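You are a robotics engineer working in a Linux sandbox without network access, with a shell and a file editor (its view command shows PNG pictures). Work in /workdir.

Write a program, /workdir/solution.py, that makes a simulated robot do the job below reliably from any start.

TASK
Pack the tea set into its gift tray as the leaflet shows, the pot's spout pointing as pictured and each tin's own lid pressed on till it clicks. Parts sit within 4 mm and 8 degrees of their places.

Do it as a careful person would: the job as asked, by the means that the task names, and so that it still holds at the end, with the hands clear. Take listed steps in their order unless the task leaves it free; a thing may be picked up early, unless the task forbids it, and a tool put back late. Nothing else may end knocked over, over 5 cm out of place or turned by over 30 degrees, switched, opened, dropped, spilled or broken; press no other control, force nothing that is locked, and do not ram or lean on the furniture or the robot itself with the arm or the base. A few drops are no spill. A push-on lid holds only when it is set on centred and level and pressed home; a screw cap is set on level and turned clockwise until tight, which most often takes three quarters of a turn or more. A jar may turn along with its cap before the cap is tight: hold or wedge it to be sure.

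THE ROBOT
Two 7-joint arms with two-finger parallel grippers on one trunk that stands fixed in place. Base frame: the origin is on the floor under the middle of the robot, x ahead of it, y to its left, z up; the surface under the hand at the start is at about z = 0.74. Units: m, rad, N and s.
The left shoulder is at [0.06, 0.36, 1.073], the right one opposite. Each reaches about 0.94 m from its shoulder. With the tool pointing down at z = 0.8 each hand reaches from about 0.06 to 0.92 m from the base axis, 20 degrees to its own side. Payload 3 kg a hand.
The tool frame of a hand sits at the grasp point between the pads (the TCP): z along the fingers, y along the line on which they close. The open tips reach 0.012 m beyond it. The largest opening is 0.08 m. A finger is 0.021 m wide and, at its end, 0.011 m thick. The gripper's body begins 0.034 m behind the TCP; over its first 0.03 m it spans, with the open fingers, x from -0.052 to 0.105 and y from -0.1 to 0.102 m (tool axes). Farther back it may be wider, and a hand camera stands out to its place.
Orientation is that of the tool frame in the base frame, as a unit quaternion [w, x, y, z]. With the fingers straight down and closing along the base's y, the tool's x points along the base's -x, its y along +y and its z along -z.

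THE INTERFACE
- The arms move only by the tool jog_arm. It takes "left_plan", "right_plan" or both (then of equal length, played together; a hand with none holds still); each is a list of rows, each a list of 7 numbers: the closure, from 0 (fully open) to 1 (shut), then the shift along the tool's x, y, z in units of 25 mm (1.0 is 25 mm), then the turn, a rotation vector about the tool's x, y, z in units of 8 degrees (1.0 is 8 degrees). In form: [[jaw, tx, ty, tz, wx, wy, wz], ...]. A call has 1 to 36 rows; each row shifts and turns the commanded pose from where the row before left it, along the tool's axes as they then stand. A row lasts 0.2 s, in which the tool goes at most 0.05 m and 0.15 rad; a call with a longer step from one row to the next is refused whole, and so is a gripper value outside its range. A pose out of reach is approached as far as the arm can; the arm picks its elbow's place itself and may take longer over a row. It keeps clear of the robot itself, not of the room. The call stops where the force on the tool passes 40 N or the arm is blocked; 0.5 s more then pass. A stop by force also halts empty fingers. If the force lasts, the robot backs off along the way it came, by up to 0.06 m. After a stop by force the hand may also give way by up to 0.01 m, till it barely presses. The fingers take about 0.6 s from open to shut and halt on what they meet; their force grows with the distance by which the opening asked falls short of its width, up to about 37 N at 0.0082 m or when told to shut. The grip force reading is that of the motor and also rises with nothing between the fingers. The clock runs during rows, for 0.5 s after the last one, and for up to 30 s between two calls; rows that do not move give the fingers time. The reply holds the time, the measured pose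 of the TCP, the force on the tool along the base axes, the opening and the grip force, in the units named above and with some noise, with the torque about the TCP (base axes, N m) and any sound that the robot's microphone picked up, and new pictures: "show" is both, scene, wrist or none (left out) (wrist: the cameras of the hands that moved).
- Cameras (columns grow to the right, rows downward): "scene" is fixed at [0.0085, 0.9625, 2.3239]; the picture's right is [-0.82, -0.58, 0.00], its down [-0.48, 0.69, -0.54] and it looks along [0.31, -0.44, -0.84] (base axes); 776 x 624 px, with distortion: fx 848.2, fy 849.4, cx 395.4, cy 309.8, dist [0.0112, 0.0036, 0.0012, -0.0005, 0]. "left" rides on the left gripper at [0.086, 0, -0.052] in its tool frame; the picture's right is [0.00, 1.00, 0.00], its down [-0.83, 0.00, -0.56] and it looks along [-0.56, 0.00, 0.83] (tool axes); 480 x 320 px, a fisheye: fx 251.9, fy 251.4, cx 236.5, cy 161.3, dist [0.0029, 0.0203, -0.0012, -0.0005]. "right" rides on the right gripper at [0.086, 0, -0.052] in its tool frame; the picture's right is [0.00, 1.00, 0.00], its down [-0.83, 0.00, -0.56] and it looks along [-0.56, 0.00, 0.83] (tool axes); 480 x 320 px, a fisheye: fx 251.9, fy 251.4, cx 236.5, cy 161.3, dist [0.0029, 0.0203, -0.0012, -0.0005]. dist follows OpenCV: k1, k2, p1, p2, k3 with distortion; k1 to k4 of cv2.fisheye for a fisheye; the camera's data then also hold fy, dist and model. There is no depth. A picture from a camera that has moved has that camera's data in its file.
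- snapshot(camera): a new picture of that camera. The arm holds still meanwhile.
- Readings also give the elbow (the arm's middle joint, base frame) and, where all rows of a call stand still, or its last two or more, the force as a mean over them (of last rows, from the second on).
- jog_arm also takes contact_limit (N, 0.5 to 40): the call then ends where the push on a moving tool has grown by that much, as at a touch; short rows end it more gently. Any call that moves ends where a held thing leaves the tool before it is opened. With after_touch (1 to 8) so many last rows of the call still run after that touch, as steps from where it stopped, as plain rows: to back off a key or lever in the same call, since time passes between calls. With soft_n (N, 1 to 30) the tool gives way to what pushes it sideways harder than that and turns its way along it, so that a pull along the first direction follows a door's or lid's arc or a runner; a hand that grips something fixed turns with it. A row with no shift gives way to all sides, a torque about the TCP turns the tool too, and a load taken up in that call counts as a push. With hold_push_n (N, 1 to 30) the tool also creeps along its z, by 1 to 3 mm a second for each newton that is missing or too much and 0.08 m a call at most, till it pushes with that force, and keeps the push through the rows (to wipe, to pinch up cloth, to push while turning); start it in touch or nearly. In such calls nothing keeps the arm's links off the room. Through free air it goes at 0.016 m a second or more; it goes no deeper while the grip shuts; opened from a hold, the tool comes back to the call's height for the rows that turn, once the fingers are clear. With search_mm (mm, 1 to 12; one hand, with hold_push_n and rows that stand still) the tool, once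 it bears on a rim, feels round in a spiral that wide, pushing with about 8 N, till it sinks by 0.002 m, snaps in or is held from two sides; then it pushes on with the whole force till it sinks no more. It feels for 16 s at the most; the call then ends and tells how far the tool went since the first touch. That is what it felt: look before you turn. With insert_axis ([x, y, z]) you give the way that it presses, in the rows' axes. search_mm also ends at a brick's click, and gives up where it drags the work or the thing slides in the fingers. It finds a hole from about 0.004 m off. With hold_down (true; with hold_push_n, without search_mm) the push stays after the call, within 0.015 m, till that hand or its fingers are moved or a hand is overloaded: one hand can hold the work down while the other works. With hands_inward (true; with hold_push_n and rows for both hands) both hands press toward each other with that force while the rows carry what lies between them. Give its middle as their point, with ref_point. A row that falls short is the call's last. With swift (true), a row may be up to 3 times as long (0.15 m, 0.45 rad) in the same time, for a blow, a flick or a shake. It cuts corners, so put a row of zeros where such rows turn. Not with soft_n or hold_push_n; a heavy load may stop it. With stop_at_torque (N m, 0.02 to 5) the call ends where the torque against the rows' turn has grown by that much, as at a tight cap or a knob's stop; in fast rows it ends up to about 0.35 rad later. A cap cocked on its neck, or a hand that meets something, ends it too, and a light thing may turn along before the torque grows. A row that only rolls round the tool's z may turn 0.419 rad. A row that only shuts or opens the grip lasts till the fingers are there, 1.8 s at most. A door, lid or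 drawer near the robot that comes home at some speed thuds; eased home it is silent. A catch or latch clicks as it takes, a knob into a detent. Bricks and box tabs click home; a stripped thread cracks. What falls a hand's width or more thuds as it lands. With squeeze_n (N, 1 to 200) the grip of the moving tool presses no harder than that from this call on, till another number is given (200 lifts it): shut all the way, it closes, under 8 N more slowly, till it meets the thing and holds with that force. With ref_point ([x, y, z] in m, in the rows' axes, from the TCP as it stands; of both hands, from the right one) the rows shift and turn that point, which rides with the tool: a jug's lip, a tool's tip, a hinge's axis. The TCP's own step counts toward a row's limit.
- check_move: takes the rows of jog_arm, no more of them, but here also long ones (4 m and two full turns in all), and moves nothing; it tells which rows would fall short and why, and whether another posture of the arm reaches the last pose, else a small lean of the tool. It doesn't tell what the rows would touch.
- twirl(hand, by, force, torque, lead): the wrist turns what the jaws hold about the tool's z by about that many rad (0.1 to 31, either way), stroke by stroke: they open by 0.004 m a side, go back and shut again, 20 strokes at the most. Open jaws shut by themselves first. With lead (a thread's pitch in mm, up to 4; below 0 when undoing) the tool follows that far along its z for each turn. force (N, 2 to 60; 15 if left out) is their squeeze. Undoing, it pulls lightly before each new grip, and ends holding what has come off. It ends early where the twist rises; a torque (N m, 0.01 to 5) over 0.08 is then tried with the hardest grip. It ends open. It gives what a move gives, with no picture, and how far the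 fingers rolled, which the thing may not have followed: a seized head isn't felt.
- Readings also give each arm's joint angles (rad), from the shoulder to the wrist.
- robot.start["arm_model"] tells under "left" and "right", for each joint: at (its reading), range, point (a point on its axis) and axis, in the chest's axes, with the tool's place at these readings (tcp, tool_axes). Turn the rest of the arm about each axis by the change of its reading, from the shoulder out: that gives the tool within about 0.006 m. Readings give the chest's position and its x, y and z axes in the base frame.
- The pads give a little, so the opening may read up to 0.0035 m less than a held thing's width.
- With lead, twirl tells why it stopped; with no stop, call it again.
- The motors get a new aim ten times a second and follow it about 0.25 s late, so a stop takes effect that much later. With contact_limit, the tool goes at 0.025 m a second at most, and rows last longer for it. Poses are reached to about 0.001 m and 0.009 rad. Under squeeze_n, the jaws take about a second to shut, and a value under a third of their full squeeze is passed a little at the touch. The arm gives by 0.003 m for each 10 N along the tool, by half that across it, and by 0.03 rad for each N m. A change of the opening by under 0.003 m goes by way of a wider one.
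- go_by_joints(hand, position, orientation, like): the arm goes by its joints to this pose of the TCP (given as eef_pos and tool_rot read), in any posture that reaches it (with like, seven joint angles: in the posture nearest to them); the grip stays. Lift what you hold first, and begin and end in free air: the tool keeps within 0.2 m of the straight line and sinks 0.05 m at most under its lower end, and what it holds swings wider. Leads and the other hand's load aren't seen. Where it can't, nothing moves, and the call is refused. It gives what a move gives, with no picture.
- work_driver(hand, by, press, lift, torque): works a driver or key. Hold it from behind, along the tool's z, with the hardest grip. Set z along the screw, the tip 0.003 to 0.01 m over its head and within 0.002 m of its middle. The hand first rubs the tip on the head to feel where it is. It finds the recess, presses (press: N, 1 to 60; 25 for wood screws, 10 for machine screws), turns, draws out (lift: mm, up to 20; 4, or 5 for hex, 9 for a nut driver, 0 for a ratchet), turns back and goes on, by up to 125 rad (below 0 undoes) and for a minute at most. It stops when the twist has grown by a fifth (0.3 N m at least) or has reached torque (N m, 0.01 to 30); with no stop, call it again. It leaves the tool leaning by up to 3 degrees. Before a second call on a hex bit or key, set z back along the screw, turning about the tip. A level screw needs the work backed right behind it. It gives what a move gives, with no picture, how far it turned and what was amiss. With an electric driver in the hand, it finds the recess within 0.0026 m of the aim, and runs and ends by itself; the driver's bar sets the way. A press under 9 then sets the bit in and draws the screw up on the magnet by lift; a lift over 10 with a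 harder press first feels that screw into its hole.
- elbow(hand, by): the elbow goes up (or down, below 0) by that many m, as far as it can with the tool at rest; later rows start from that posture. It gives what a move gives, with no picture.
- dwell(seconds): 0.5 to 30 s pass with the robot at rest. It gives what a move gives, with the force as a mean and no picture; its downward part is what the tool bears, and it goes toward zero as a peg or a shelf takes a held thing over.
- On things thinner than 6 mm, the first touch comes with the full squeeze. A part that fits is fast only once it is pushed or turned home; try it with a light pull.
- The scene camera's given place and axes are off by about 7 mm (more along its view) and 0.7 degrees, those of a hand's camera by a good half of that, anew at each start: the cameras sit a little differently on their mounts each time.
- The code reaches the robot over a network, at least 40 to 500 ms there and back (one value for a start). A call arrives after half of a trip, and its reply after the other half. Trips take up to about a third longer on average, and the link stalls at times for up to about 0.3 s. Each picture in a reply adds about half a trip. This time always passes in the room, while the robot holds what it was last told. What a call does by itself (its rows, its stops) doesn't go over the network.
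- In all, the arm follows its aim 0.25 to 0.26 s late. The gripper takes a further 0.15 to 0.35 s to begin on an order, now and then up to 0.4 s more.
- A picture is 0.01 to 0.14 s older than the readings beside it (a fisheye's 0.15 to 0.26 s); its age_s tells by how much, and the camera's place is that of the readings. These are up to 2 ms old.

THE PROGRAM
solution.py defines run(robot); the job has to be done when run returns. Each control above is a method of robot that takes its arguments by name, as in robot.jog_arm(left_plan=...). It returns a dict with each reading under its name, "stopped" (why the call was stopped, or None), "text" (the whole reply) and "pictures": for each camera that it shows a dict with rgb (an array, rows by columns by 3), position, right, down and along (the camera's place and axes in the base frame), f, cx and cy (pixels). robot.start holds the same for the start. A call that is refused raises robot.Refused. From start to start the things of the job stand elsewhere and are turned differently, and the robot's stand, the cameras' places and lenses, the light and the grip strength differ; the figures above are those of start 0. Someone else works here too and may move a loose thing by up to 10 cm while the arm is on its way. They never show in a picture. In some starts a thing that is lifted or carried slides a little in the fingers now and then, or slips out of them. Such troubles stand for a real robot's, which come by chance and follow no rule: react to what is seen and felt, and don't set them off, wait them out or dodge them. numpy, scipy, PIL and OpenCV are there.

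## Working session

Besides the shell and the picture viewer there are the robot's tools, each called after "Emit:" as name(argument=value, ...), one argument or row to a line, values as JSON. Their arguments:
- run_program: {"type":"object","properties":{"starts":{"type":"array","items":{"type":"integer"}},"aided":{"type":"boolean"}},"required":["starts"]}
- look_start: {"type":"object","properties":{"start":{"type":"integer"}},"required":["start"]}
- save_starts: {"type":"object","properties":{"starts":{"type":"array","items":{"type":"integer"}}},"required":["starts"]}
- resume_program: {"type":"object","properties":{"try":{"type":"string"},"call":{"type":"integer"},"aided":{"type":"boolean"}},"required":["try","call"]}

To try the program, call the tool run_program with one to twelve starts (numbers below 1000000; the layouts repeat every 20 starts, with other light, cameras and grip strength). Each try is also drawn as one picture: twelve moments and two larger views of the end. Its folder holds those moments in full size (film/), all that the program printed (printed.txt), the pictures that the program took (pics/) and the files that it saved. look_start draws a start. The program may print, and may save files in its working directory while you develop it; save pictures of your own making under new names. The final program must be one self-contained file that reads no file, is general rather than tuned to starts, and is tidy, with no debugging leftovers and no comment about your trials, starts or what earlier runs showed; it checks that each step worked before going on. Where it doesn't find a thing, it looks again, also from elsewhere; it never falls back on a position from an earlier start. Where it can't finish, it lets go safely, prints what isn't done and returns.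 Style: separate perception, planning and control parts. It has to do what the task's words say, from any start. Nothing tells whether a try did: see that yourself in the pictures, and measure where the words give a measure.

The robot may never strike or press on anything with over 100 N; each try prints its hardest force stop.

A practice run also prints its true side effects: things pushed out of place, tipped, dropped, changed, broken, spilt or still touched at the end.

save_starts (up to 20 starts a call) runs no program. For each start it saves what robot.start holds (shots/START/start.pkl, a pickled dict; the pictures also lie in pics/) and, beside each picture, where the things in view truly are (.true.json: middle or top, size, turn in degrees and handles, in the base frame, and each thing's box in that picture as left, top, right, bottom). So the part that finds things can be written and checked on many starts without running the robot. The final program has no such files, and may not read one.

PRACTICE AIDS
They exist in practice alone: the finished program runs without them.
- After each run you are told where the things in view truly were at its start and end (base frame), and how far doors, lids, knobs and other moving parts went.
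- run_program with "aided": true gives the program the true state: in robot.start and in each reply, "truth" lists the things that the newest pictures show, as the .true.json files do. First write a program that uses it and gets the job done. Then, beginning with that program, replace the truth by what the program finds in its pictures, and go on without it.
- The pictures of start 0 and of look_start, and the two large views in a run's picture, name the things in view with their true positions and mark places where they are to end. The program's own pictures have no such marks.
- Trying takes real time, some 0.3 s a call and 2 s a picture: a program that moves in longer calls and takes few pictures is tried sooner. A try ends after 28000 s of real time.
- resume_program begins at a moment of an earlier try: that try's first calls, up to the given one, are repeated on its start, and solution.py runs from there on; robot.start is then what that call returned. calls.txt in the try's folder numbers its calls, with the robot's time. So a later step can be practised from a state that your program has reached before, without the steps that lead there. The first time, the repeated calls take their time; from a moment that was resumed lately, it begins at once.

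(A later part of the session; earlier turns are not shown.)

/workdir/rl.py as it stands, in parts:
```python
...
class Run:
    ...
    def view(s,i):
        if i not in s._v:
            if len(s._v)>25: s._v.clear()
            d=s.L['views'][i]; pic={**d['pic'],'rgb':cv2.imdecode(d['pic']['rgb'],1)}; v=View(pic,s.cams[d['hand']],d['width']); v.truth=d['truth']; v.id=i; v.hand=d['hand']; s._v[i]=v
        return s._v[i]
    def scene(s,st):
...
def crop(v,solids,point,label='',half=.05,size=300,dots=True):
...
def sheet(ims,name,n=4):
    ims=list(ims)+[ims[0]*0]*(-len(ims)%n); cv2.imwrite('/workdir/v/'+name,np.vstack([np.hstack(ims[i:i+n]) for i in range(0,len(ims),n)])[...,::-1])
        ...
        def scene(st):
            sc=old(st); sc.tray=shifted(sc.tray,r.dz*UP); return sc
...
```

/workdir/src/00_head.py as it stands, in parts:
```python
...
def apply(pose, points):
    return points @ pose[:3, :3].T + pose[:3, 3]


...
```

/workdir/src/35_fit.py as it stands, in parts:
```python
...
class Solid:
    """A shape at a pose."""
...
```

Emit:
run_program(
  starts=[301,302,309,310,311,312,313,315,316,317,318,319],
  aided=true,
)

```text
start 301: the program ran to its end; ended at 1215 s after 626 calls; force stops 0; side effects: none; picture: runs/015_start301/film.png
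truly, at the start (base frame, m): green tasting cup middle [0.508, 0.236, 0.769], turned 104.0 degrees; white tasting cup middle [0.414, 0.351, 0.769], turned -170.0 degrees; blue tasting cup middle [0.663, 0.094, 0.769], turned -136.0 degrees; blue tasting cup middle [0.735, 0.411, 0.758], turned -86.0 degrees; white tasting cup middle [0.391, 0.254, 0.769], turned -80.0 degrees; green tasting cup middle [0.578, 0.257, 0.769], turned -88.0 degrees; small clay pot middle [0.421, -0.264, 0.774], turned 160.0 degrees; small clay pot lid middle [0.709, -0.136, 0.764], turned -78.0 degrees; cream sharing jug middle [0.653, 0.254, 0.778], turned 81.0 degrees; small red tin middle [0.568, -0.284, 0.774], turned -105.0 degrees; small green tin middle [0.691, -0.254, 0.774], turned -11.0 degrees; small black tin middle [0.687, -0.429, 0.767], turned -95.0 degrees; bamboo leaf scoop middle [0.696, -0.039, 0.759], turned -117.0 degrees; clay tortoise middle [0.7, 0.329, 0.768], turned -111.0 degrees; red tin lid middle [0.663, -0.359, 0.759], turned 146.0 degrees; green tin lid middle [0.543, -0.42, 0.753], turned 130.0 degrees
truly, at the end (base frame, m): green tasting cup middle [0.425, -0.139, 0.776], turned 105.0 degrees; white tasting cup middle [0.425, -0.083, 0.776], turned -169.0 degrees; blue tasting cup middle [0.425, 0.034, 0.776], turned -140.0 degrees; blue tasting cup middle [0.425, -0.022, 0.776], turned -34.0 degrees; white tasting cup middle [0.425, 0.094, 0.776], turned -79.0 degrees; green tasting cup middle [0.425, 0.151, 0.776], turned -87.0 degrees; small clay pot middle [0.551, 0.122, 0.781], turned -91.0 degrees; small clay pot lid middle [0.552, 0.122, 0.808], turned -78.0 degrees; cream sharing jug middle [0.558, 0.026, 0.785], turned -89.0 degrees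; small red tin middle [0.56, -0.036, 0.781], turned -92.0 degrees; small green tin middle [0.559, -0.089, 0.781], turned -92.0 degrees; small black tin middle [0.56, -0.141, 0.781], turned -87.0 degrees; bamboo leaf scoop middle [0.489, -0.094, 0.772], turned -90.0 degrees; clay tortoise middle [0.489, 0.018, 0.775], turned -90.0 degrees; red tin lid middle [0.56, -0.036, 0.802], turned 147.0 degrees; green tin lid middle [0.559, -0.089, 0.802], turned 105.0 degrees
The tea set is packed.
1577 end: cpu 92 s, 153 views

start 302: the program ran to its end; ended at 1205 s after 640 calls; force stops 0; side effects: none; picture: runs/015_start302/film.png
truly, at the start (base frame, m): green tasting cup middle [0.556, 0.457, 0.769], turned 117.0 degrees; white tasting cup middle [0.305, 0.579, 0.769], turned 87.0 degrees; blue tasting cup middle [0.485, 0.533, 0.769], turned -96.0 degrees; blue tasting cup middle [0.389, 0.597, 0.769], turned 14.0 degrees; white tasting cup middle [0.32, 0.512, 0.769], turned 84.0 degrees; green tasting cup middle [0.636, 0.542, 0.757], turned 130.0 degrees; small clay pot middle [0.328, -0.111, 0.774], turned 169.0 degrees; small clay pot lid middle [0.61, 0.195, 0.764], turned 9.0 degrees; cream sharing jug middle [0.56, 0.56, 0.778], turned -90.0 degrees; small red tin middle [0.421, -0.11, 0.774], turned -114.0 degrees; small green tin middle [0.49, -0.132, 0.774], turned -6.0 degrees; small black tin middle [0.482, -0.247, 0.759], turned 1.0 degrees; bamboo leaf scoop middle [0.56, 0.205, 0.759], turned -90.0 degrees; clay tortoise middle [0.542, 0.34, 0.768], turned -166.0 degrees; red tin lid middle [0.413, -0.21, 0.757], turned -170.0 degrees; green tin lid middle [0.569, -0.161, 0.759], turned -46.0 degrees
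truly, at the end (base frame, m): green tasting cup middle [0.325, 0.351, 0.776], turned 117.0 degrees; white tasting cup middle [0.326, 0.118, 0.776], turned 87.0 degrees; blue tasting cup middle [0.325, 0.234, 0.776], turned -116.0 degrees; blue tasting cup middle [0.326, 0.175, 0.776], turned 14.0 degrees; white tasting cup middle [0.324, 0.292, 0.776], turned -36.0 degrees; green tasting cup middle [0.324, 0.06, 0.776], turned 131.0 degrees; small clay pot middle [0.451, 0.321, 0.781], turned -90.0 degrees; small clay pot lid middle [0.451, 0.32, 0.808], turned 9.0 degrees; cream sharing jug middle [0.458, 0.228, 0.785], turned -89.0 degrees; small red tin middle [0.46, 0.162, 0.781], turned -92.0 degrees; small green tin middle [0.458, 0.112, 0.781], turned -92.0 degrees; bamboo leaf scoop middle [0.39, 0.106, 0.772], turned -90.0 degrees; clay tortoise middle [0.389, 0.216, 0.775], turned -91.0 degrees; red tin lid middle [0.46, 0.162, 0.802], turned -142.0 degrees; green tin lid middle [0.458, 0.112, 0.802], turned -46.0 degrees
Setback: the fingers did not close on the tortoise as they should
The tea set is packed.
1611 end: cpu 96 s, 142 views

start 309: the program ran to its end; ended at 1196 s after 739 calls; force stops 0; side effects: none; picture: runs/015_start309/film.png
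truly, at the start (base frame, m): green tasting cup middle [0.378, 0.29, 0.769], turned 88.0 degrees; white tasting cup middle [0.326, 0.452, 0.769], turned 22.0 degrees; blue tasting cup middle [0.652, 0.447, 0.757], turned 110.0 degrees; blue tasting cup middle [0.471, 0.36, 0.769], turned -39.0 degrees; white tasting cup middle [0.326, 0.364, 0.769], turned -174.0 degrees; green tasting cup middle [0.553, 0.287, 0.769], turned -81.0 degrees; small clay pot middle [0.34, -0.218, 0.774], turned -89.0 degrees; small clay pot lid middle [0.609, -0.062, 0.764], turned 176.0 degrees; cream sharing jug middle [0.577, 0.383, 0.778], turned 52.0 degrees; small red tin middle [0.518, -0.219, 0.774], turned -157.0 degrees; small green tin middle [0.412, -0.405, 0.759], turned 3.0 degrees; small black tin middle [0.271, -0.281, 0.774], turned 48.0 degrees; bamboo leaf scoop middle [0.543, -0.048, 0.759], turned 81.0 degrees; clay tortoise middle [0.475, 0.436, 0.768], turned 69.0 degrees; red tin lid middle [0.354, -0.336, 0.759], turned 87.0 degrees; green tin lid middle [0.562, -0.352, 0.759], turned -172.0 degrees
truly, at the end (base frame, m): green tasting cup middle [0.325, -0.091, 0.776], turned 89.0 degrees; white tasting cup middle [0.325, -0.032, 0.776], turned 43.0 degrees; blue tasting cup middle [0.326, 0.027, 0.776], turned 109.0 degrees; blue tasting cup middle [0.326, 0.085, 0.776], turned -39.0 degrees; white tasting cup middle [0.326, 0.143, 0.776], turned 126.0 degrees; green tasting cup middle [0.325, 0.201, 0.776], turned -81.0 degrees; small clay pot middle [0.451, 0.171, 0.781], turned -91.0 degrees; small clay pot lid middle [0.452, 0.171, 0.808], turned 176.0 degrees; cream sharing jug middle [0.459, 0.077, 0.785], turned -97.0 degrees; small red tin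 middle [0.459, 0.012, 0.781], turned -92.0 degrees; small green tin middle [0.46, -0.039, 0.781], turned -89.0 degrees; small black tin middle [0.459, -0.092, 0.781], turned -91.0 degrees; bamboo leaf scoop middle [0.39, -0.044, 0.772], turned 90.0 degrees; clay tortoise middle [0.389, 0.066, 0.775], turned -86.0 degrees; red tin lid middle [0.459, 0.012, 0.802], turned 57.0 degrees; green tin lid middle [0.46, -0.039, 0.802], turned -174.0 degrees
Setback: the tortoise may no longer be where it was
Setback: things have been moved
Setback: the part has left the fingers
The tea set is packed.
1707 end: cpu 114 s, 181 views

start 310: the program ran to its end; ended at 1207 s after 653 calls; force stops 0; side effects: none; picture: runs/015_start310/film.png
truly, at the start (base frame, m): green tasting cup middle [0.566, 0.48, 0.769], turned 3.0 degrees; white tasting cup middle [0.489, 0.557, 0.769], turned 147.0 degrees; blue tasting cup middle [0.644, 0.47, 0.769], turned 2.0 degrees; blue tasting cup middle [0.717, 0.589, 0.769], turned 169.0 degrees; white tasting cup middle [0.48, 0.451, 0.769], turned -137.0 degrees; green tasting cup middle [0.628, 0.603, 0.769], turned -67.0 degrees; small clay pot middle [0.496, -0.055, 0.774], turned -2.0 degrees; small clay pot lid middle [0.62, -0.176, 0.764], turned -44.0 degrees; cream sharing jug middle [0.73, 0.5, 0.778], turned -104.0 degrees; small red tin middle [0.788, -0.204, 0.767], turned 58.0 degrees; small green tin middle [0.758, 0.015, 0.774], turned 88.0 degrees; small black tin middle [0.545, -0.246, 0.759], turned 0.0 degrees; bamboo leaf scoop middle [0.71, 0.205, 0.759], turned -90.0 degrees; clay tortoise middle [0.749, 0.342, 0.768], turned 100.0 degrees; red tin lid middle [0.685, -0.213, 0.755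], turned 43.0 degrees; green tin lid middle [0.703, -0.067, 0.759], turned -74.0 degrees
truly, at the end (base frame, m): green tasting cup middle [0.476, 0.35, 0.776], turned 4.0 degrees; blue tasting cup middle [0.476, 0.233, 0.776], turned 6.0 degrees; blue tasting cup middle [0.474, 0.175, 0.776], turned 168.0 degrees; white tasting cup middle [0.475, 0.292, 0.776], turned -136.0 degrees; small clay pot middle [0.601, 0.321, 0.781], turned -90.0 degrees; small clay pot lid middle [0.6, 0.32, 0.808], turned -45.0 degrees; cream sharing jug middle [0.61, 0.227, 0.785], turned -91.0 degrees; small red tin middle [0.608, 0.163, 0.781], turned 91.0 degrees; small green tin middle [0.61, 0.112, 0.781], turned 92.0 degrees; bamboo leaf scoop middle [0.539, 0.107, 0.772], turned -90.0 degrees; clay tortoise middle [0.537, 0.216, 0.775], turned -86.0 degrees; red tin lid middle [0.608, 0.163, 0.802], turned -112.0 degrees; green tin lid middle [0.61, 0.112, 0.802], turned -74.0 degrees
The tea set is packed.
1634 end: cpu 94 s, 158 views

start 311: the program ran to its end; ended at 952 s after 572 calls; force stops 0; side effects: none; picture: runs/015_start311/film.png
truly, at the start (base frame, m): green tasting cup middle [0.544, 0.446, 0.769], turned -101.0 degrees; white tasting cup middle [0.397, 0.407, 0.769], turned 7.0 degrees; blue tasting cup middle [0.385, 0.54, 0.769], turned 131.0 degrees; blue tasting cup middle [0.317, 0.448, 0.769], turned -148.0 degrees; white tasting cup middle [0.291, 0.552, 0.769], turned 129.0 degrees; green tasting cup middle [0.462, 0.543, 0.769], turned 3.0 degrees; small clay pot middle [0.315, -0.135, 0.774], turned -65.0 degrees; small clay pot lid middle [0.56, 0.076, 0.764], turned 176.0 degrees; cream sharing jug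 middle [0.55, 0.544, 0.778], turned 6.0 degrees; small red tin middle [0.553, -0.051, 0.774], turned -55.0 degrees; small green tin middle [0.583, -0.131, 0.774], turned -5.0 degrees; small black tin middle [0.452, -0.087, 0.774], turned 60.0 degrees; bamboo leaf scoop middle [0.59, 0.218, 0.759], turned -84.0 degrees; clay tortoise middle [0.635, 0.463, 0.762], turned 127.0 degrees; red tin lid middle [0.628, -0.195, 0.754], turned 110.0 degrees; green tin lid middle [0.359, -0.263, 0.755], turned 4.0 degrees
truly, at the end (base frame, m): green tasting cup middle [0.324, 0.3, 0.776], turned -101.0 degrees; white tasting cup middle [0.325, 0.242, 0.776], turned -23.0 degrees; blue tasting cup middle [0.327, 0.126, 0.776], turned 131.0 degrees; blue tasting cup middle [0.325, 0.185, 0.776], turned 132.0 degrees; white tasting cup middle [0.326, 0.068, 0.776], turned 99.0 degrees; green tasting cup middle [0.325, 0.01, 0.776], turned 4.0 degrees; small clay pot middle [0.451, 0.27, 0.781], turned -89.0 degrees; small clay pot lid middle [0.451, 0.269, 0.808], turned 176.0 degrees; cream sharing jug middle [0.459, 0.177, 0.785], turned -90.0 degrees; small red tin middle [0.459, 0.112, 0.781], turned -91.0 degrees; small green tin middle [0.459, 0.062, 0.781], turned -92.0 degrees; small black tin middle [0.458, 0.009, 0.781], turned 91.0 degrees; bamboo leaf scoop middle [0.39, 0.057, 0.772], turned -90.0 degrees; clay tortoise middle [0.388, 0.167, 0.775], turned -92.0 degrees; red tin lid middle [0.459, 0.112, 0.802], turned 4.0 degrees; green tin lid middle [0.459, 0.062, 0.802], turned 23.0 degrees
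The tea set is packed.
1382 end: cpu 88 s, 131 views

start 312: the program ran to its end; ended at 1179 s after 641 calls; force stops 0; side effects: none; picture: runs/015_start312/film.png
truly, at the start (base frame, m): green tasting cup middle [0.385, 0.373, 0.769], turned -62.0 degrees; white tasting cup middle [0.27, 0.425, 0.769], turned 141.0 degrees; blue tasting cup middle [0.467, 0.336, 0.769], turned -106.0 degrees; blue tasting cup middle [0.64, 0.474, 0.757], turned 128.0 degrees; white tasting cup middle [0.556, 0.368, 0.769], turned 27.0 degrees; green tasting cup middle [0.421, 0.453, 0.769], turned 150.0 degrees; small clay pot middle [0.304, -0.222, 0.774], turned 168.0 degrees; small clay pot lid middle [0.573, 0.001, 0.764], turned -112.0 degrees; cream sharing jug middle [0.549, 0.507, 0.778], turned 144.0 degrees; small red tin middle [0.613, -0.061, 0.774], turned 98.0 degrees; small green tin middle [0.443, -0.127, 0.774], turned -7.0 degrees; small black tin middle [0.656, -0.351, 0.759], turned 96.0 degrees; bamboo leaf scoop middle [0.56, 0.105, 0.759], turned -90.0 degrees; clay tortoise middle [0.603, 0.289, 0.768], turned 85.0 degrees; red tin lid middle [0.432, -0.212, 0.759], turned -88.0 degrees; green tin lid middle [0.494, -0.222, 0.759], turned 143.0 degrees
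truly, at the end (base frame, m): green tasting cup middle [0.324, 0.249, 0.776], turned -82.0 degrees; white tasting cup middle [0.326, 0.021, 0.776], turned 31.0 degrees; blue tasting cup middle [0.326, 0.134, 0.776], turned -106.0 degrees; blue tasting cup middle [0.326, 0.077, 0.776], turned 127.0 degrees; white tasting cup middle [0.325, 0.191, 0.776], turned 26.0 degrees; green tasting cup middle [0.327, -0.039, 0.776], turned 150.0 degrees; small clay pot middle [0.452, 0.222, 0.781], turned -89.0 degrees; small clay pot lid middle [0.452, 0.223, 0.808], turned -118.0 degrees; cream sharing jug middle [0.459, 0.129, 0.785], turned -91.0 degrees; small red tin middle [0.46, 0.064, 0.781], turned 91.0 degrees; small green tin middle [0.459, 0.011, 0.781], turned 87.0 degrees; small black tin middle [0.459, -0.042, 0.781], turned -94.0 degrees; bamboo leaf scoop middle [0.39, 0.006, 0.772], turned -90.0 degrees; clay tortoise middle [0.387, 0.118, 0.775], turned -91.0 degrees; red tin lid middle [0.46, 0.064, 0.802], turned -117.0 degrees; green tin lid middle [0.459, 0.011, 0.802], turned 145.0 degrees
Setback: the black tin may no longer be where it was
The tea set is packed.
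1627 end: cpu 111 s, 145 views

start 313: the program ran to its end; ended at 1224 s after 679 calls; force stops 0; side effects: none; picture: runs/015_start313/film.png
truly, at the start (base frame, m): green tasting cup middle [0.447, 0.441, 0.769], turned 22.0 degrees; white tasting cup middle [0.358, 0.601, 0.769], turned -4.0 degrees; blue tasting cup middle [0.708, 0.568, 0.757], turned -113.0 degrees; blue tasting cup middle [0.525, 0.572, 0.769], turned -21.0 degrees; white tasting cup middle [0.431, 0.587, 0.769], turned -62.0 degrees; green tasting cup middle [0.599, 0.493, 0.769], turned 76.0 degrees; small clay pot middle [0.446, -0.034, 0.774], turned -178.0 degrees; small clay pot lid middle [0.686, 0.23, 0.754], turned 92.0 degrees; cream sharing jug middle [0.614, 0.605, 0.778], turned -75.0 degrees; small red tin middle [0.599, 0.09, 0.774], turned 177.0 degrees; small green tin middle [0.698, -0.191, 0.759], turned -165.0 degrees; small black tin middle [0.64, -0.196, 0.774], turned -165.0 degrees; bamboo leaf scoop middle [0.595, 0.233, 0.759], turned 92.0 degrees; clay tortoise middle [0.61, 0.385, 0.768], turned -76.0 degrees; red tin lid middle [0.509, -0.166, 0.759], turned -134.0 degrees; green tin lid middle [0.416, -0.213, 0.755], turned -143.0 degrees
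truly, at the end (base frame, m): white tasting cup middle [0.376, 0.292, 0.776], turned -4.0 degrees; blue tasting cup middle [0.375, 0.175, 0.776], turned -113.0 degrees; blue tasting cup middle [0.374, 0.234, 0.776], turned -24.0 degrees; green tasting cup middle [0.376, 0.351, 0.776], turned 77.0 degrees; small clay pot middle [0.501, 0.319, 0.781], turned -90.0 degrees; small clay pot lid middle [0.502, 0.319, 0.808], turned 92.0 degrees; cream sharing jug middle [0.508, 0.227, 0.785], turned -89.0 degrees; small red tin middle [0.508, 0.164, 0.781], turned 88.0 degrees; small green tin middle [0.509, 0.112, 0.781], turned 90.0 degrees; bamboo leaf scoop middle [0.439, 0.107, 0.772], turned 90.0 degrees; clay tortoise middle [0.437, 0.218, 0.775], turned -92.0 degrees; red tin lid middle [0.508, 0.164, 0.802], turned -134.0 degrees; green tin lid middle [0.509, 0.112, 0.802], turned -108.0 degrees
Setback: things have been moved
The tea set is packed.
1671 end: cpu 108 s, 167 views

start 315: the program ran to its end; ended at 1041 s after 637 calls; force stops 0; side effects: none; picture: runs/015_start315/film.png
truly, at the start (base frame, m): green tasting cup middle [0.717, 0.424, 0.769], turned -139.0 degrees; white tasting cup middle [0.437, 0.407, 0.769], turned 40.0 degrees; blue tasting cup middle [0.629, 0.333, 0.769], turned -90.0 degrees; blue tasting cup middle [0.587, 0.451, 0.769], turned -49.0 degrees; white tasting cup middle [0.435, 0.32, 0.769], turned -145.0 degrees; green tasting cup middle [0.539, 0.339, 0.769], turned 43.0 degrees; small clay pot middle [0.426, -0.319, 0.774], turned 113.0 degrees; small clay pot lid middle [0.513, -0.214, 0.764], turned -108.0 degrees; cream sharing jug middle [0.707, 0.192, 0.778], turned -178.0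 degrees; small red tin middle [0.533, -0.35, 0.774], turned -99.0 degrees; small green tin middle [0.884, -0.418, 0.759], turned -41.0 degrees; small black tin middle [0.61, -0.173, 0.774], turned 23.0 degrees; bamboo leaf scoop middle [0.749, 0.039, 0.759], turned -89.0 degrees; clay tortoise middle [0.706, 0.296, 0.768], turned -149.0 degrees; red tin lid middle [0.446, -0.186, 0.759], turned 2.0 degrees; green tin lid middle [0.594, -0.386, 0.747], turned -163.0 degrees
truly, at the end (base frame, m): green tasting cup middle [0.475, -0.09, 0.776], turned -139.0 degrees; white tasting cup middle [0.476, 0.143, 0.776], turned 41.0 degrees; blue tasting cup middle [0.476, 0.085, 0.776], turned -90.0 degrees; blue tasting cup middle [0.476, 0.027, 0.776], turned -49.0 degrees; white tasting cup middle [0.476, -0.032, 0.776], turned -144.0 degrees; green tasting cup middle [0.474, 0.2, 0.776], turned 43.0 degrees; small clay pot middle [0.601, 0.169, 0.781], turned -90.0 degrees; small clay pot lid middle [0.602, 0.17, 0.808], turned -107.0 degrees; cream sharing jug middle [0.609, 0.077, 0.785], turned -92.0 degrees; small red tin middle [0.609, 0.014, 0.781], turned -94.0 degrees; small green tin middle [0.609, -0.039, 0.781], turned -89.0 degrees; small black tin middle [0.61, -0.09, 0.781], turned 91.0 degrees; bamboo leaf scoop middle [0.541, -0.044, 0.772], turned -90.0 degrees; clay tortoise middle [0.538, 0.068, 0.775], turned -86.0 degrees; red tin lid middle [0.609, 0.014, 0.802], turned 2.0 degrees; green tin lid middle [0.609, -0.039, 0.802], turned -172.0 degrees
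Setback: the part has left the fingers
The tea set is packed.
1530 end: cpu 111 s, 145 views

start 316: the program ran to its end; ended at 1094 s after 650 calls; force stops 0; side effects: none; picture: runs/015_start316/film.png
truly, at the start (base frame, m): green tasting cup middle [0.576, 0.271, 0.769], turned 12.0 degrees; white tasting cup middle [0.389, 0.456, 0.769], turned 149.0 degrees; blue tasting cup middle [0.283, 0.347, 0.769], turned 123.0 degrees; blue tasting cup middle [0.645, 0.409, 0.757], turned 61.0 degrees; white tasting cup middle [0.412, 0.346, 0.769], turned -34.0 degrees; green tasting cup middle [0.464, 0.443, 0.769], turned -1.0 degrees; small clay pot middle [0.516, -0.374, 0.767], turned 11.0 degrees; small clay pot lid middle [0.587, -0.082, 0.764], turned -71.0 degrees; cream sharing jug middle [0.612, 0.189, 0.778], turned 179.0 degrees; small red tin middle [0.369, -0.266, 0.774], turned 143.0 degrees; small green tin middle [0.669, -0.336, 0.759], turned -99.0 degrees; small black tin middle [0.345, -0.187, 0.774], turned 66.0 degrees; bamboo leaf scoop middle [0.564, 0.025, 0.759], turned 95.0 degrees; clay tortoise middle [0.545, 0.139, 0.768], turned 153.0 degrees; red tin lid middle [0.591, -0.144, 0.759], turned -74.0 degrees; green tin lid middle [0.268, -0.189, 0.759], turned 173.0 degrees
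truly, at the end (base frame, m): green tasting cup middle [0.324, 0.201, 0.776], turned 12.0 degrees; white tasting cup middle [0.325, -0.032, 0.776], turned 149.0 degrees; blue tasting cup middle [0.325, 0.085, 0.776], turned 53.0 degrees; blue tasting cup middle [0.325, 0.026, 0.776], turned 61.0 degrees; white tasting cup middle [0.325, 0.142, 0.776], turned -34.0 degrees; small clay pot middle [0.451, 0.172, 0.781], turned -87.0 degrees; small clay pot lid middle [0.452, 0.171, 0.808], turned -72.0 degrees; cream sharing jug middle [0.459, 0.078, 0.785], turned -91.0 degrees; small red tin middle [0.46, 0.013, 0.781], turned 90.0 degrees; small green tin middle [0.458, -0.038, 0.781], turned 91.0 degrees; small black tin middle [0.459, -0.091, 0.781], turned 92.0 degrees; bamboo leaf scoop middle [0.39, -0.044, 0.772], turned 90.0 degrees; clay tortoise middle [0.387, 0.067, 0.775], turned -92.0 degrees; red tin lid middle [0.46, 0.013, 0.802], turned -72.0 degrees; green tin lid middle [0.458, -0.038, 0.802], turned -167.0 degrees; black tin lid middle [0.459, -0.091, 0.802], turned -64.0 degrees
Setback: the fingers met something on their way down to the pot
Setback: the lid of the black tin may no longer be where it was
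Setback: things have been moved
The tea set is packed.
1551 end: cpu 100 s, 148 views

start 317: the program ran to its end; ended at 967 s after 597 calls; force stops 0; side effects: none; picture: runs/015_start317/film.png
truly, at the start (base frame, m): green tasting cup middle [0.497, 0.533, 0.769], turned -90.0 degrees; white tasting cup middle [0.391, 0.621, 0.769], turned -68.0 degrees; blue tasting cup middle [0.615, 0.49, 0.769], turned 70.0 degrees; blue tasting cup middle [0.508, 0.617, 0.769], turned -116.0 degrees; white tasting cup middle [0.405, 0.507, 0.769], turned -144.0 degrees; green tasting cup middle [0.579, 0.615, 0.769], turned -90.0 degrees; small clay pot middle [0.391, -0.102, 0.774], turned -60.0 degrees; small clay pot lid middle [0.622, -0.17, 0.755], turned -9.0 degrees; cream sharing jug middle [0.637, 0.587, 0.778], turned -91.0 degrees; small red tin middle [0.685, -0.198, 0.759], turned -2.0 degrees; small green tin middle [0.495, -0.011, 0.774], turned -179.0 degrees; small black tin middle [0.425, 0.019, 0.774], turned -11.0 degrees; bamboo leaf scoop middle [0.656, 0.291, 0.759], turned 65.0 degrees; clay tortoise middle [0.664, 0.655, 0.768], turned 0.0 degrees; red tin lid middle [0.49, -0.144, 0.759], turned -95.0 degrees; green tin lid middle [0.708, -0.096, 0.759], turned -107.0 degrees
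truly, at the end (base frame, m): green tasting cup middle [0.425, 0.401, 0.776], turned -90.0 degrees; white tasting cup middle [0.425, 0.168, 0.776], turned -67.0 degrees; blue tasting cup middle [0.425, 0.284, 0.776], turned 71.0 degrees; blue tasting cup middle [0.425, 0.226, 0.776], turned -116.0 degrees; white tasting cup middle [0.425, 0.343, 0.776], turned -143.0 degrees; green tasting cup middle [0.425, 0.11, 0.776], turned -91.0 degrees; small clay pot middle [0.551, 0.37, 0.781], turned -90.0 degrees; small clay pot lid middle [0.55, 0.37, 0.808], turned -9.0 degrees; cream sharing jug middle [0.558, 0.278, 0.785], turned -154.0 degrees; small red tin middle [0.56, 0.213, 0.781], turned -92.0 degrees; small green tin middle [0.559, 0.16, 0.781], turned -90.0 degrees; small black tin middle [0.559, 0.11, 0.781], turned -90.0 degrees; bamboo leaf scoop middle [0.491, 0.156, 0.772], turned 90.0 degrees; clay tortoise middle [0.489, 0.266, 0.775], turned -92.0 degrees; red tin lid middle [0.56, 0.213, 0.802], turned -95.0 degrees; green tin lid middle [0.559, 0.16, 0.802], turned -107.0 degrees
The tea set is packed.
1408 end: cpu 93 s, 134 views

start 318: the program ran to its end; ended at 1119 s after 610 calls; force stops 0; side effects: none; picture: runs/015_start318/film.png
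truly, at the start (base frame, m): green tasting cup middle [0.587, 0.499, 0.769], turned 129.0 degrees; white tasting cup middle [0.305, 0.555, 0.769], turned -134.0 degrees; blue tasting cup middle [0.455, 0.468, 0.769], turned 158.0 degrees; blue tasting cup middle [0.599, 0.409, 0.769], turned 93.0 degrees; white tasting cup middle [0.315, 0.483, 0.769], turned -90.0 degrees; green tasting cup middle [0.658, 0.572, 0.757], turned -11.0 degrees; small clay pot middle [0.354, -0.061, 0.774], turned -15.0 degrees; small clay pot lid middle [0.611, -0.028, 0.764], turned 77.0 degrees; cream sharing jug middle [0.523, 0.567, 0.778], turned 180.0 degrees; small red tin middle [0.49, -0.069, 0.774], turned -64.0 degrees; small green tin middle [0.579, 0.106, 0.774], turned -81.0 degrees; small black tin middle [0.582, 0.036, 0.774], turned 177.0 degrees; bamboo leaf scoop middle [0.571, 0.231, 0.759], turned -96.0 degrees; clay tortoise middle [0.631, 0.216, 0.762], turned -2.0 degrees; red tin lid middle [0.298, -0.166, 0.759], turned 156.0 degrees; green tin lid middle [0.477, -0.2, 0.759], turned -6.0 degrees
truly, at the end (base frame, m): green tasting cup middle [0.325, 0.349, 0.776], turned 129.0 degrees; white tasting cup middle [0.326, 0.117, 0.776], turned -114.0 degrees; blue tasting cup middle [0.325, 0.234, 0.776], turned 128.0 degrees; blue tasting cup middle [0.324, 0.176, 0.776], turned 93.0 degrees; white tasting cup middle [0.325, 0.292, 0.776], turned 159.0 degrees; green tasting cup middle [0.325, 0.061, 0.776], turned -12.0 degrees; small clay pot middle [0.451, 0.322, 0.781], turned -90.0 degrees; small clay pot lid middle [0.452, 0.322, 0.808], turned 77.0 degrees; cream sharing jug middle [0.459, 0.228, 0.785], turned -92.0 degrees; small red tin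 middle [0.459, 0.162, 0.781], turned -91.0 degrees; small green tin middle [0.46, 0.11, 0.781], turned -91.0 degrees; small black tin middle [0.458, 0.06, 0.781], turned 88.0 degrees; bamboo leaf scoop middle [0.39, 0.107, 0.772], turned -90.0 degrees; clay tortoise middle [0.387, 0.217, 0.775], turned -85.0 degrees; red tin lid middle [0.459, 0.162, 0.802], turned 156.0 degrees; green tin lid middle [0.46, 0.11, 0.802], turned -6.0 degrees
The tea set is packed.
1564 end: cpu 104 s, 136 views

start 319: the program ran to its end; ended at 1054 s after 633 calls; force stops 0; side effects: none; picture: runs/015_start319/film.png
truly, at the start (base frame, m): green tasting cup middle [0.571, 0.515, 0.769], turned -44.0 degrees; white tasting cup middle [0.376, 0.639, 0.769], turned -54.0 degrees; blue tasting cup middle [0.681, 0.537, 0.769], turned 162.0 degrees; blue tasting cup middle [0.489, 0.644, 0.769], turned -156.0 degrees; white tasting cup middle [0.384, 0.506, 0.769], turned -54.0 degrees; green tasting cup middle [0.625, 0.636, 0.769], turned 66.0 degrees; small clay pot middle [0.387, -0.098, 0.774], turned 35.0 degrees; small clay pot lid middle [0.653, -0.104, 0.764], turned -68.0 degrees; cream sharing jug middle [0.701, 0.613, 0.778], turned -144.0 degrees; small red tin middle [0.757, -0.116, 0.759], turned -65.0 degrees; small green tin middle [0.685, -0.211, 0.759], turned -7.0 degrees; small black tin middle [0.628, -0.022, 0.774], turned -135.0 degrees; bamboo leaf scoop middle [0.686, 0.235, 0.759], turned 81.0 degrees; clay tortoise middle [0.645, 0.339, 0.768], turned 24.0 degrees; red tin lid middle [0.421, -0.012, 0.759], turned 81.0 degrees; green tin lid middle [0.48, -0.077, 0.759], turned -167.0 degrees
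truly, at the end (base frame, m): green tasting cup middle [0.424, 0.11, 0.776], turned -44.0 degrees; white tasting cup middle [0.425, 0.168, 0.776], turned -54.0 degrees; blue tasting cup middle [0.424, 0.283, 0.776], turned 161.0 degrees; blue tasting cup middle [0.424, 0.226, 0.776], turned -156.0 degrees; white tasting cup middle [0.425, 0.342, 0.776], turned -54.0 degrees; green tasting cup middle [0.426, 0.401, 0.776], turned 66.0 degrees; small clay pot middle [0.551, 0.369, 0.781], turned -90.0 degrees; small clay pot lid middle [0.551, 0.369, 0.808], turned -67.0 degrees; cream sharing jug middle [0.56, 0.277, 0.785], turned -89.0 degrees; small red tin middle [0.56, 0.213, 0.781], turned -90.0 degrees; small green tin middle [0.559, 0.162, 0.781], turned -91.0 degrees; small black tin middle [0.559, 0.11, 0.781], turned -89.0 degrees; bamboo leaf scoop middle [0.49, 0.156, 0.772], turned 90.0 degrees; clay tortoise middle [0.487, 0.267, 0.775], turned -91.0 degrees; red tin lid middle [0.56, 0.213, 0.802], turned 81.0 degrees; green tin lid middle [0.559, 0.162, 0.802], turned -167.0 degrees
Setback: the lid of the black tin may no longer be where it was
The tea set is packed.
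1503 end: cpu 106 s, 143 views
```

```bash
cd /workdir; for s in 317 309; do grep -n " jug" runs/015_start$s/dev.txt | cut -c1-150; done; python - <<'E'
from rl import *
ims=[]
for name in ('015_start317','015_start309'):
    r=Run(name); done=set(); k=0
    for e in r.events:
        if e['kind'] in('review','refit','held','examine') and e['state']['names'][e['part']]=='jug' and e['pose'] is not None:
            sc=r.scene(e['state']); p=sc.parts[e['part']]
            for i in e['views']:
                if i not in done and k<12:
                    done.add(i); k+=1; ims.append(crop(r.view(i),[Solid(p.shape,e['pose'])],apply(e['pose'],p.shape.centre),'%s v%d %s'%(name[-3:],i,e['kind']),half=.045,size=260))
    ims+=[ims[0]*0]*(-len(ims)%6)
sheet(ims,'a.png',6)
E
```

```text
13: 312 survey [0.4948 0.2555 0.7711] 34 views; pot 0.81 L-pot 0.71 jug 0.79 redT 0.42 t90 greenT 0.73 blackT 0.71 L-redT 0.87 L-greenT 0.93 L-blackT 
39: 463 == advance jug
48: 520 == advance jug
49: 539    review jug v48 0.80 moved (0.3,-0.3,-0.8) tilt 0 err(-0.4,0.3,0.8) tilt 0/0 yaw 67
50: 539    move jug left final from [0.64 0.59] pitch -0>0 head -64>-130 w 46.4 gaps (7.0,7.0)
51: 550    refit jug v50 0.78 moved (0.0,-0.2,-0.9) tilt 0 err(-0.4,0.2,-0.1) tilt 0/0 yaw 62
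54: 572    held jug v51 0.54 moved (0.0,0.0,0.0) tilt 1 err(-0.4,-0.6,-0.6) tilt 1/0 yaw 64
58: 586    refit jug v52 0.57 moved (0.1,-0.1,0.5) tilt 0 err(-0.4,-0.5,-0.0) tilt 0/0 yaw 64
59: 586    seated jug True (-0.0,-0.3,0.0) tilt 0.0 yaw -0.2
284:1393    seated jug True (-0.4,0.3,0.0) tilt 0.0 yaw 4.7
285:1393    review jug v130 0.68 moved (0.5,0.3,0.0) tilt 0 err(0.5,-0.1,0.2) tilt 0/0 yaw 69
303:1405    pot 0.60 L-pot 0.60 jug 0.68 redT 0.62 greenT 0.77 blackT 0.66 scoop 0.77 tortoise 0.59 cup1(gre 0.78 cup2(whi 0.82 cup3(blu 0.78 cup4(blu
15: 474 survey [0.3954 0.0549 0.7707] 63 views; pot 0.73 L-pot 0.83 jug 0.77 redT 0.77 greenT 0.60 t91 blackT 0.63 L-redT 0.86 L-greenT 0.87 L-blackT 
40: 607 == advance jug
41: 619    review jug v73 0.81 moved (-0.2,-0.0,-0.8) tilt 0 err(0.1,0.0,-0.3) tilt 0/0 yaw 2
42: 619    move jug left final from [0.58 0.38] pitch 0>0 head -176>40 w 46.4 gaps (7.0,7.0)
43: 630    refit jug v75 0.76 moved (-0.3,-0.2,0.0) tilt 0 err(-0.1,-0.2,-0.3) tilt 0/0 yaw 2
46: 660    held jug v76 0.74 moved (-0.2,-0.0,0.0) tilt 0 err(-0.1,-0.0,-0.3) tilt 0/0 yaw 7
50: 674    refit jug v77 0.73 moved (-0.9,0.5,0.1) tilt 0 err(0.6,0.2,-0.2) tilt 0/0 yaw 3
51: 674    seated jug True (-0.2,0.5,0.0) tilt 0.0 yaw -3.8
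295:1690    seated jug True (0.7,0.8,0.0) tilt 0.0 yaw -4.4
296:1690    review jug v177 0.73 moved (0.3,-0.9,0.0) tilt 0 err(1.0,-0.5,-0.2) tilt 0/0 yaw 3
314:1702    pot 0.60 L-pot 0.62 jug 0.73 redT 0.56 greenT 0.73 blackT 0.68 scoop 0.83 tortoise 0.53 cup1(gre 0.76 cup2(whi 0.70 cup3(blu 0.75 cup4(blu
```

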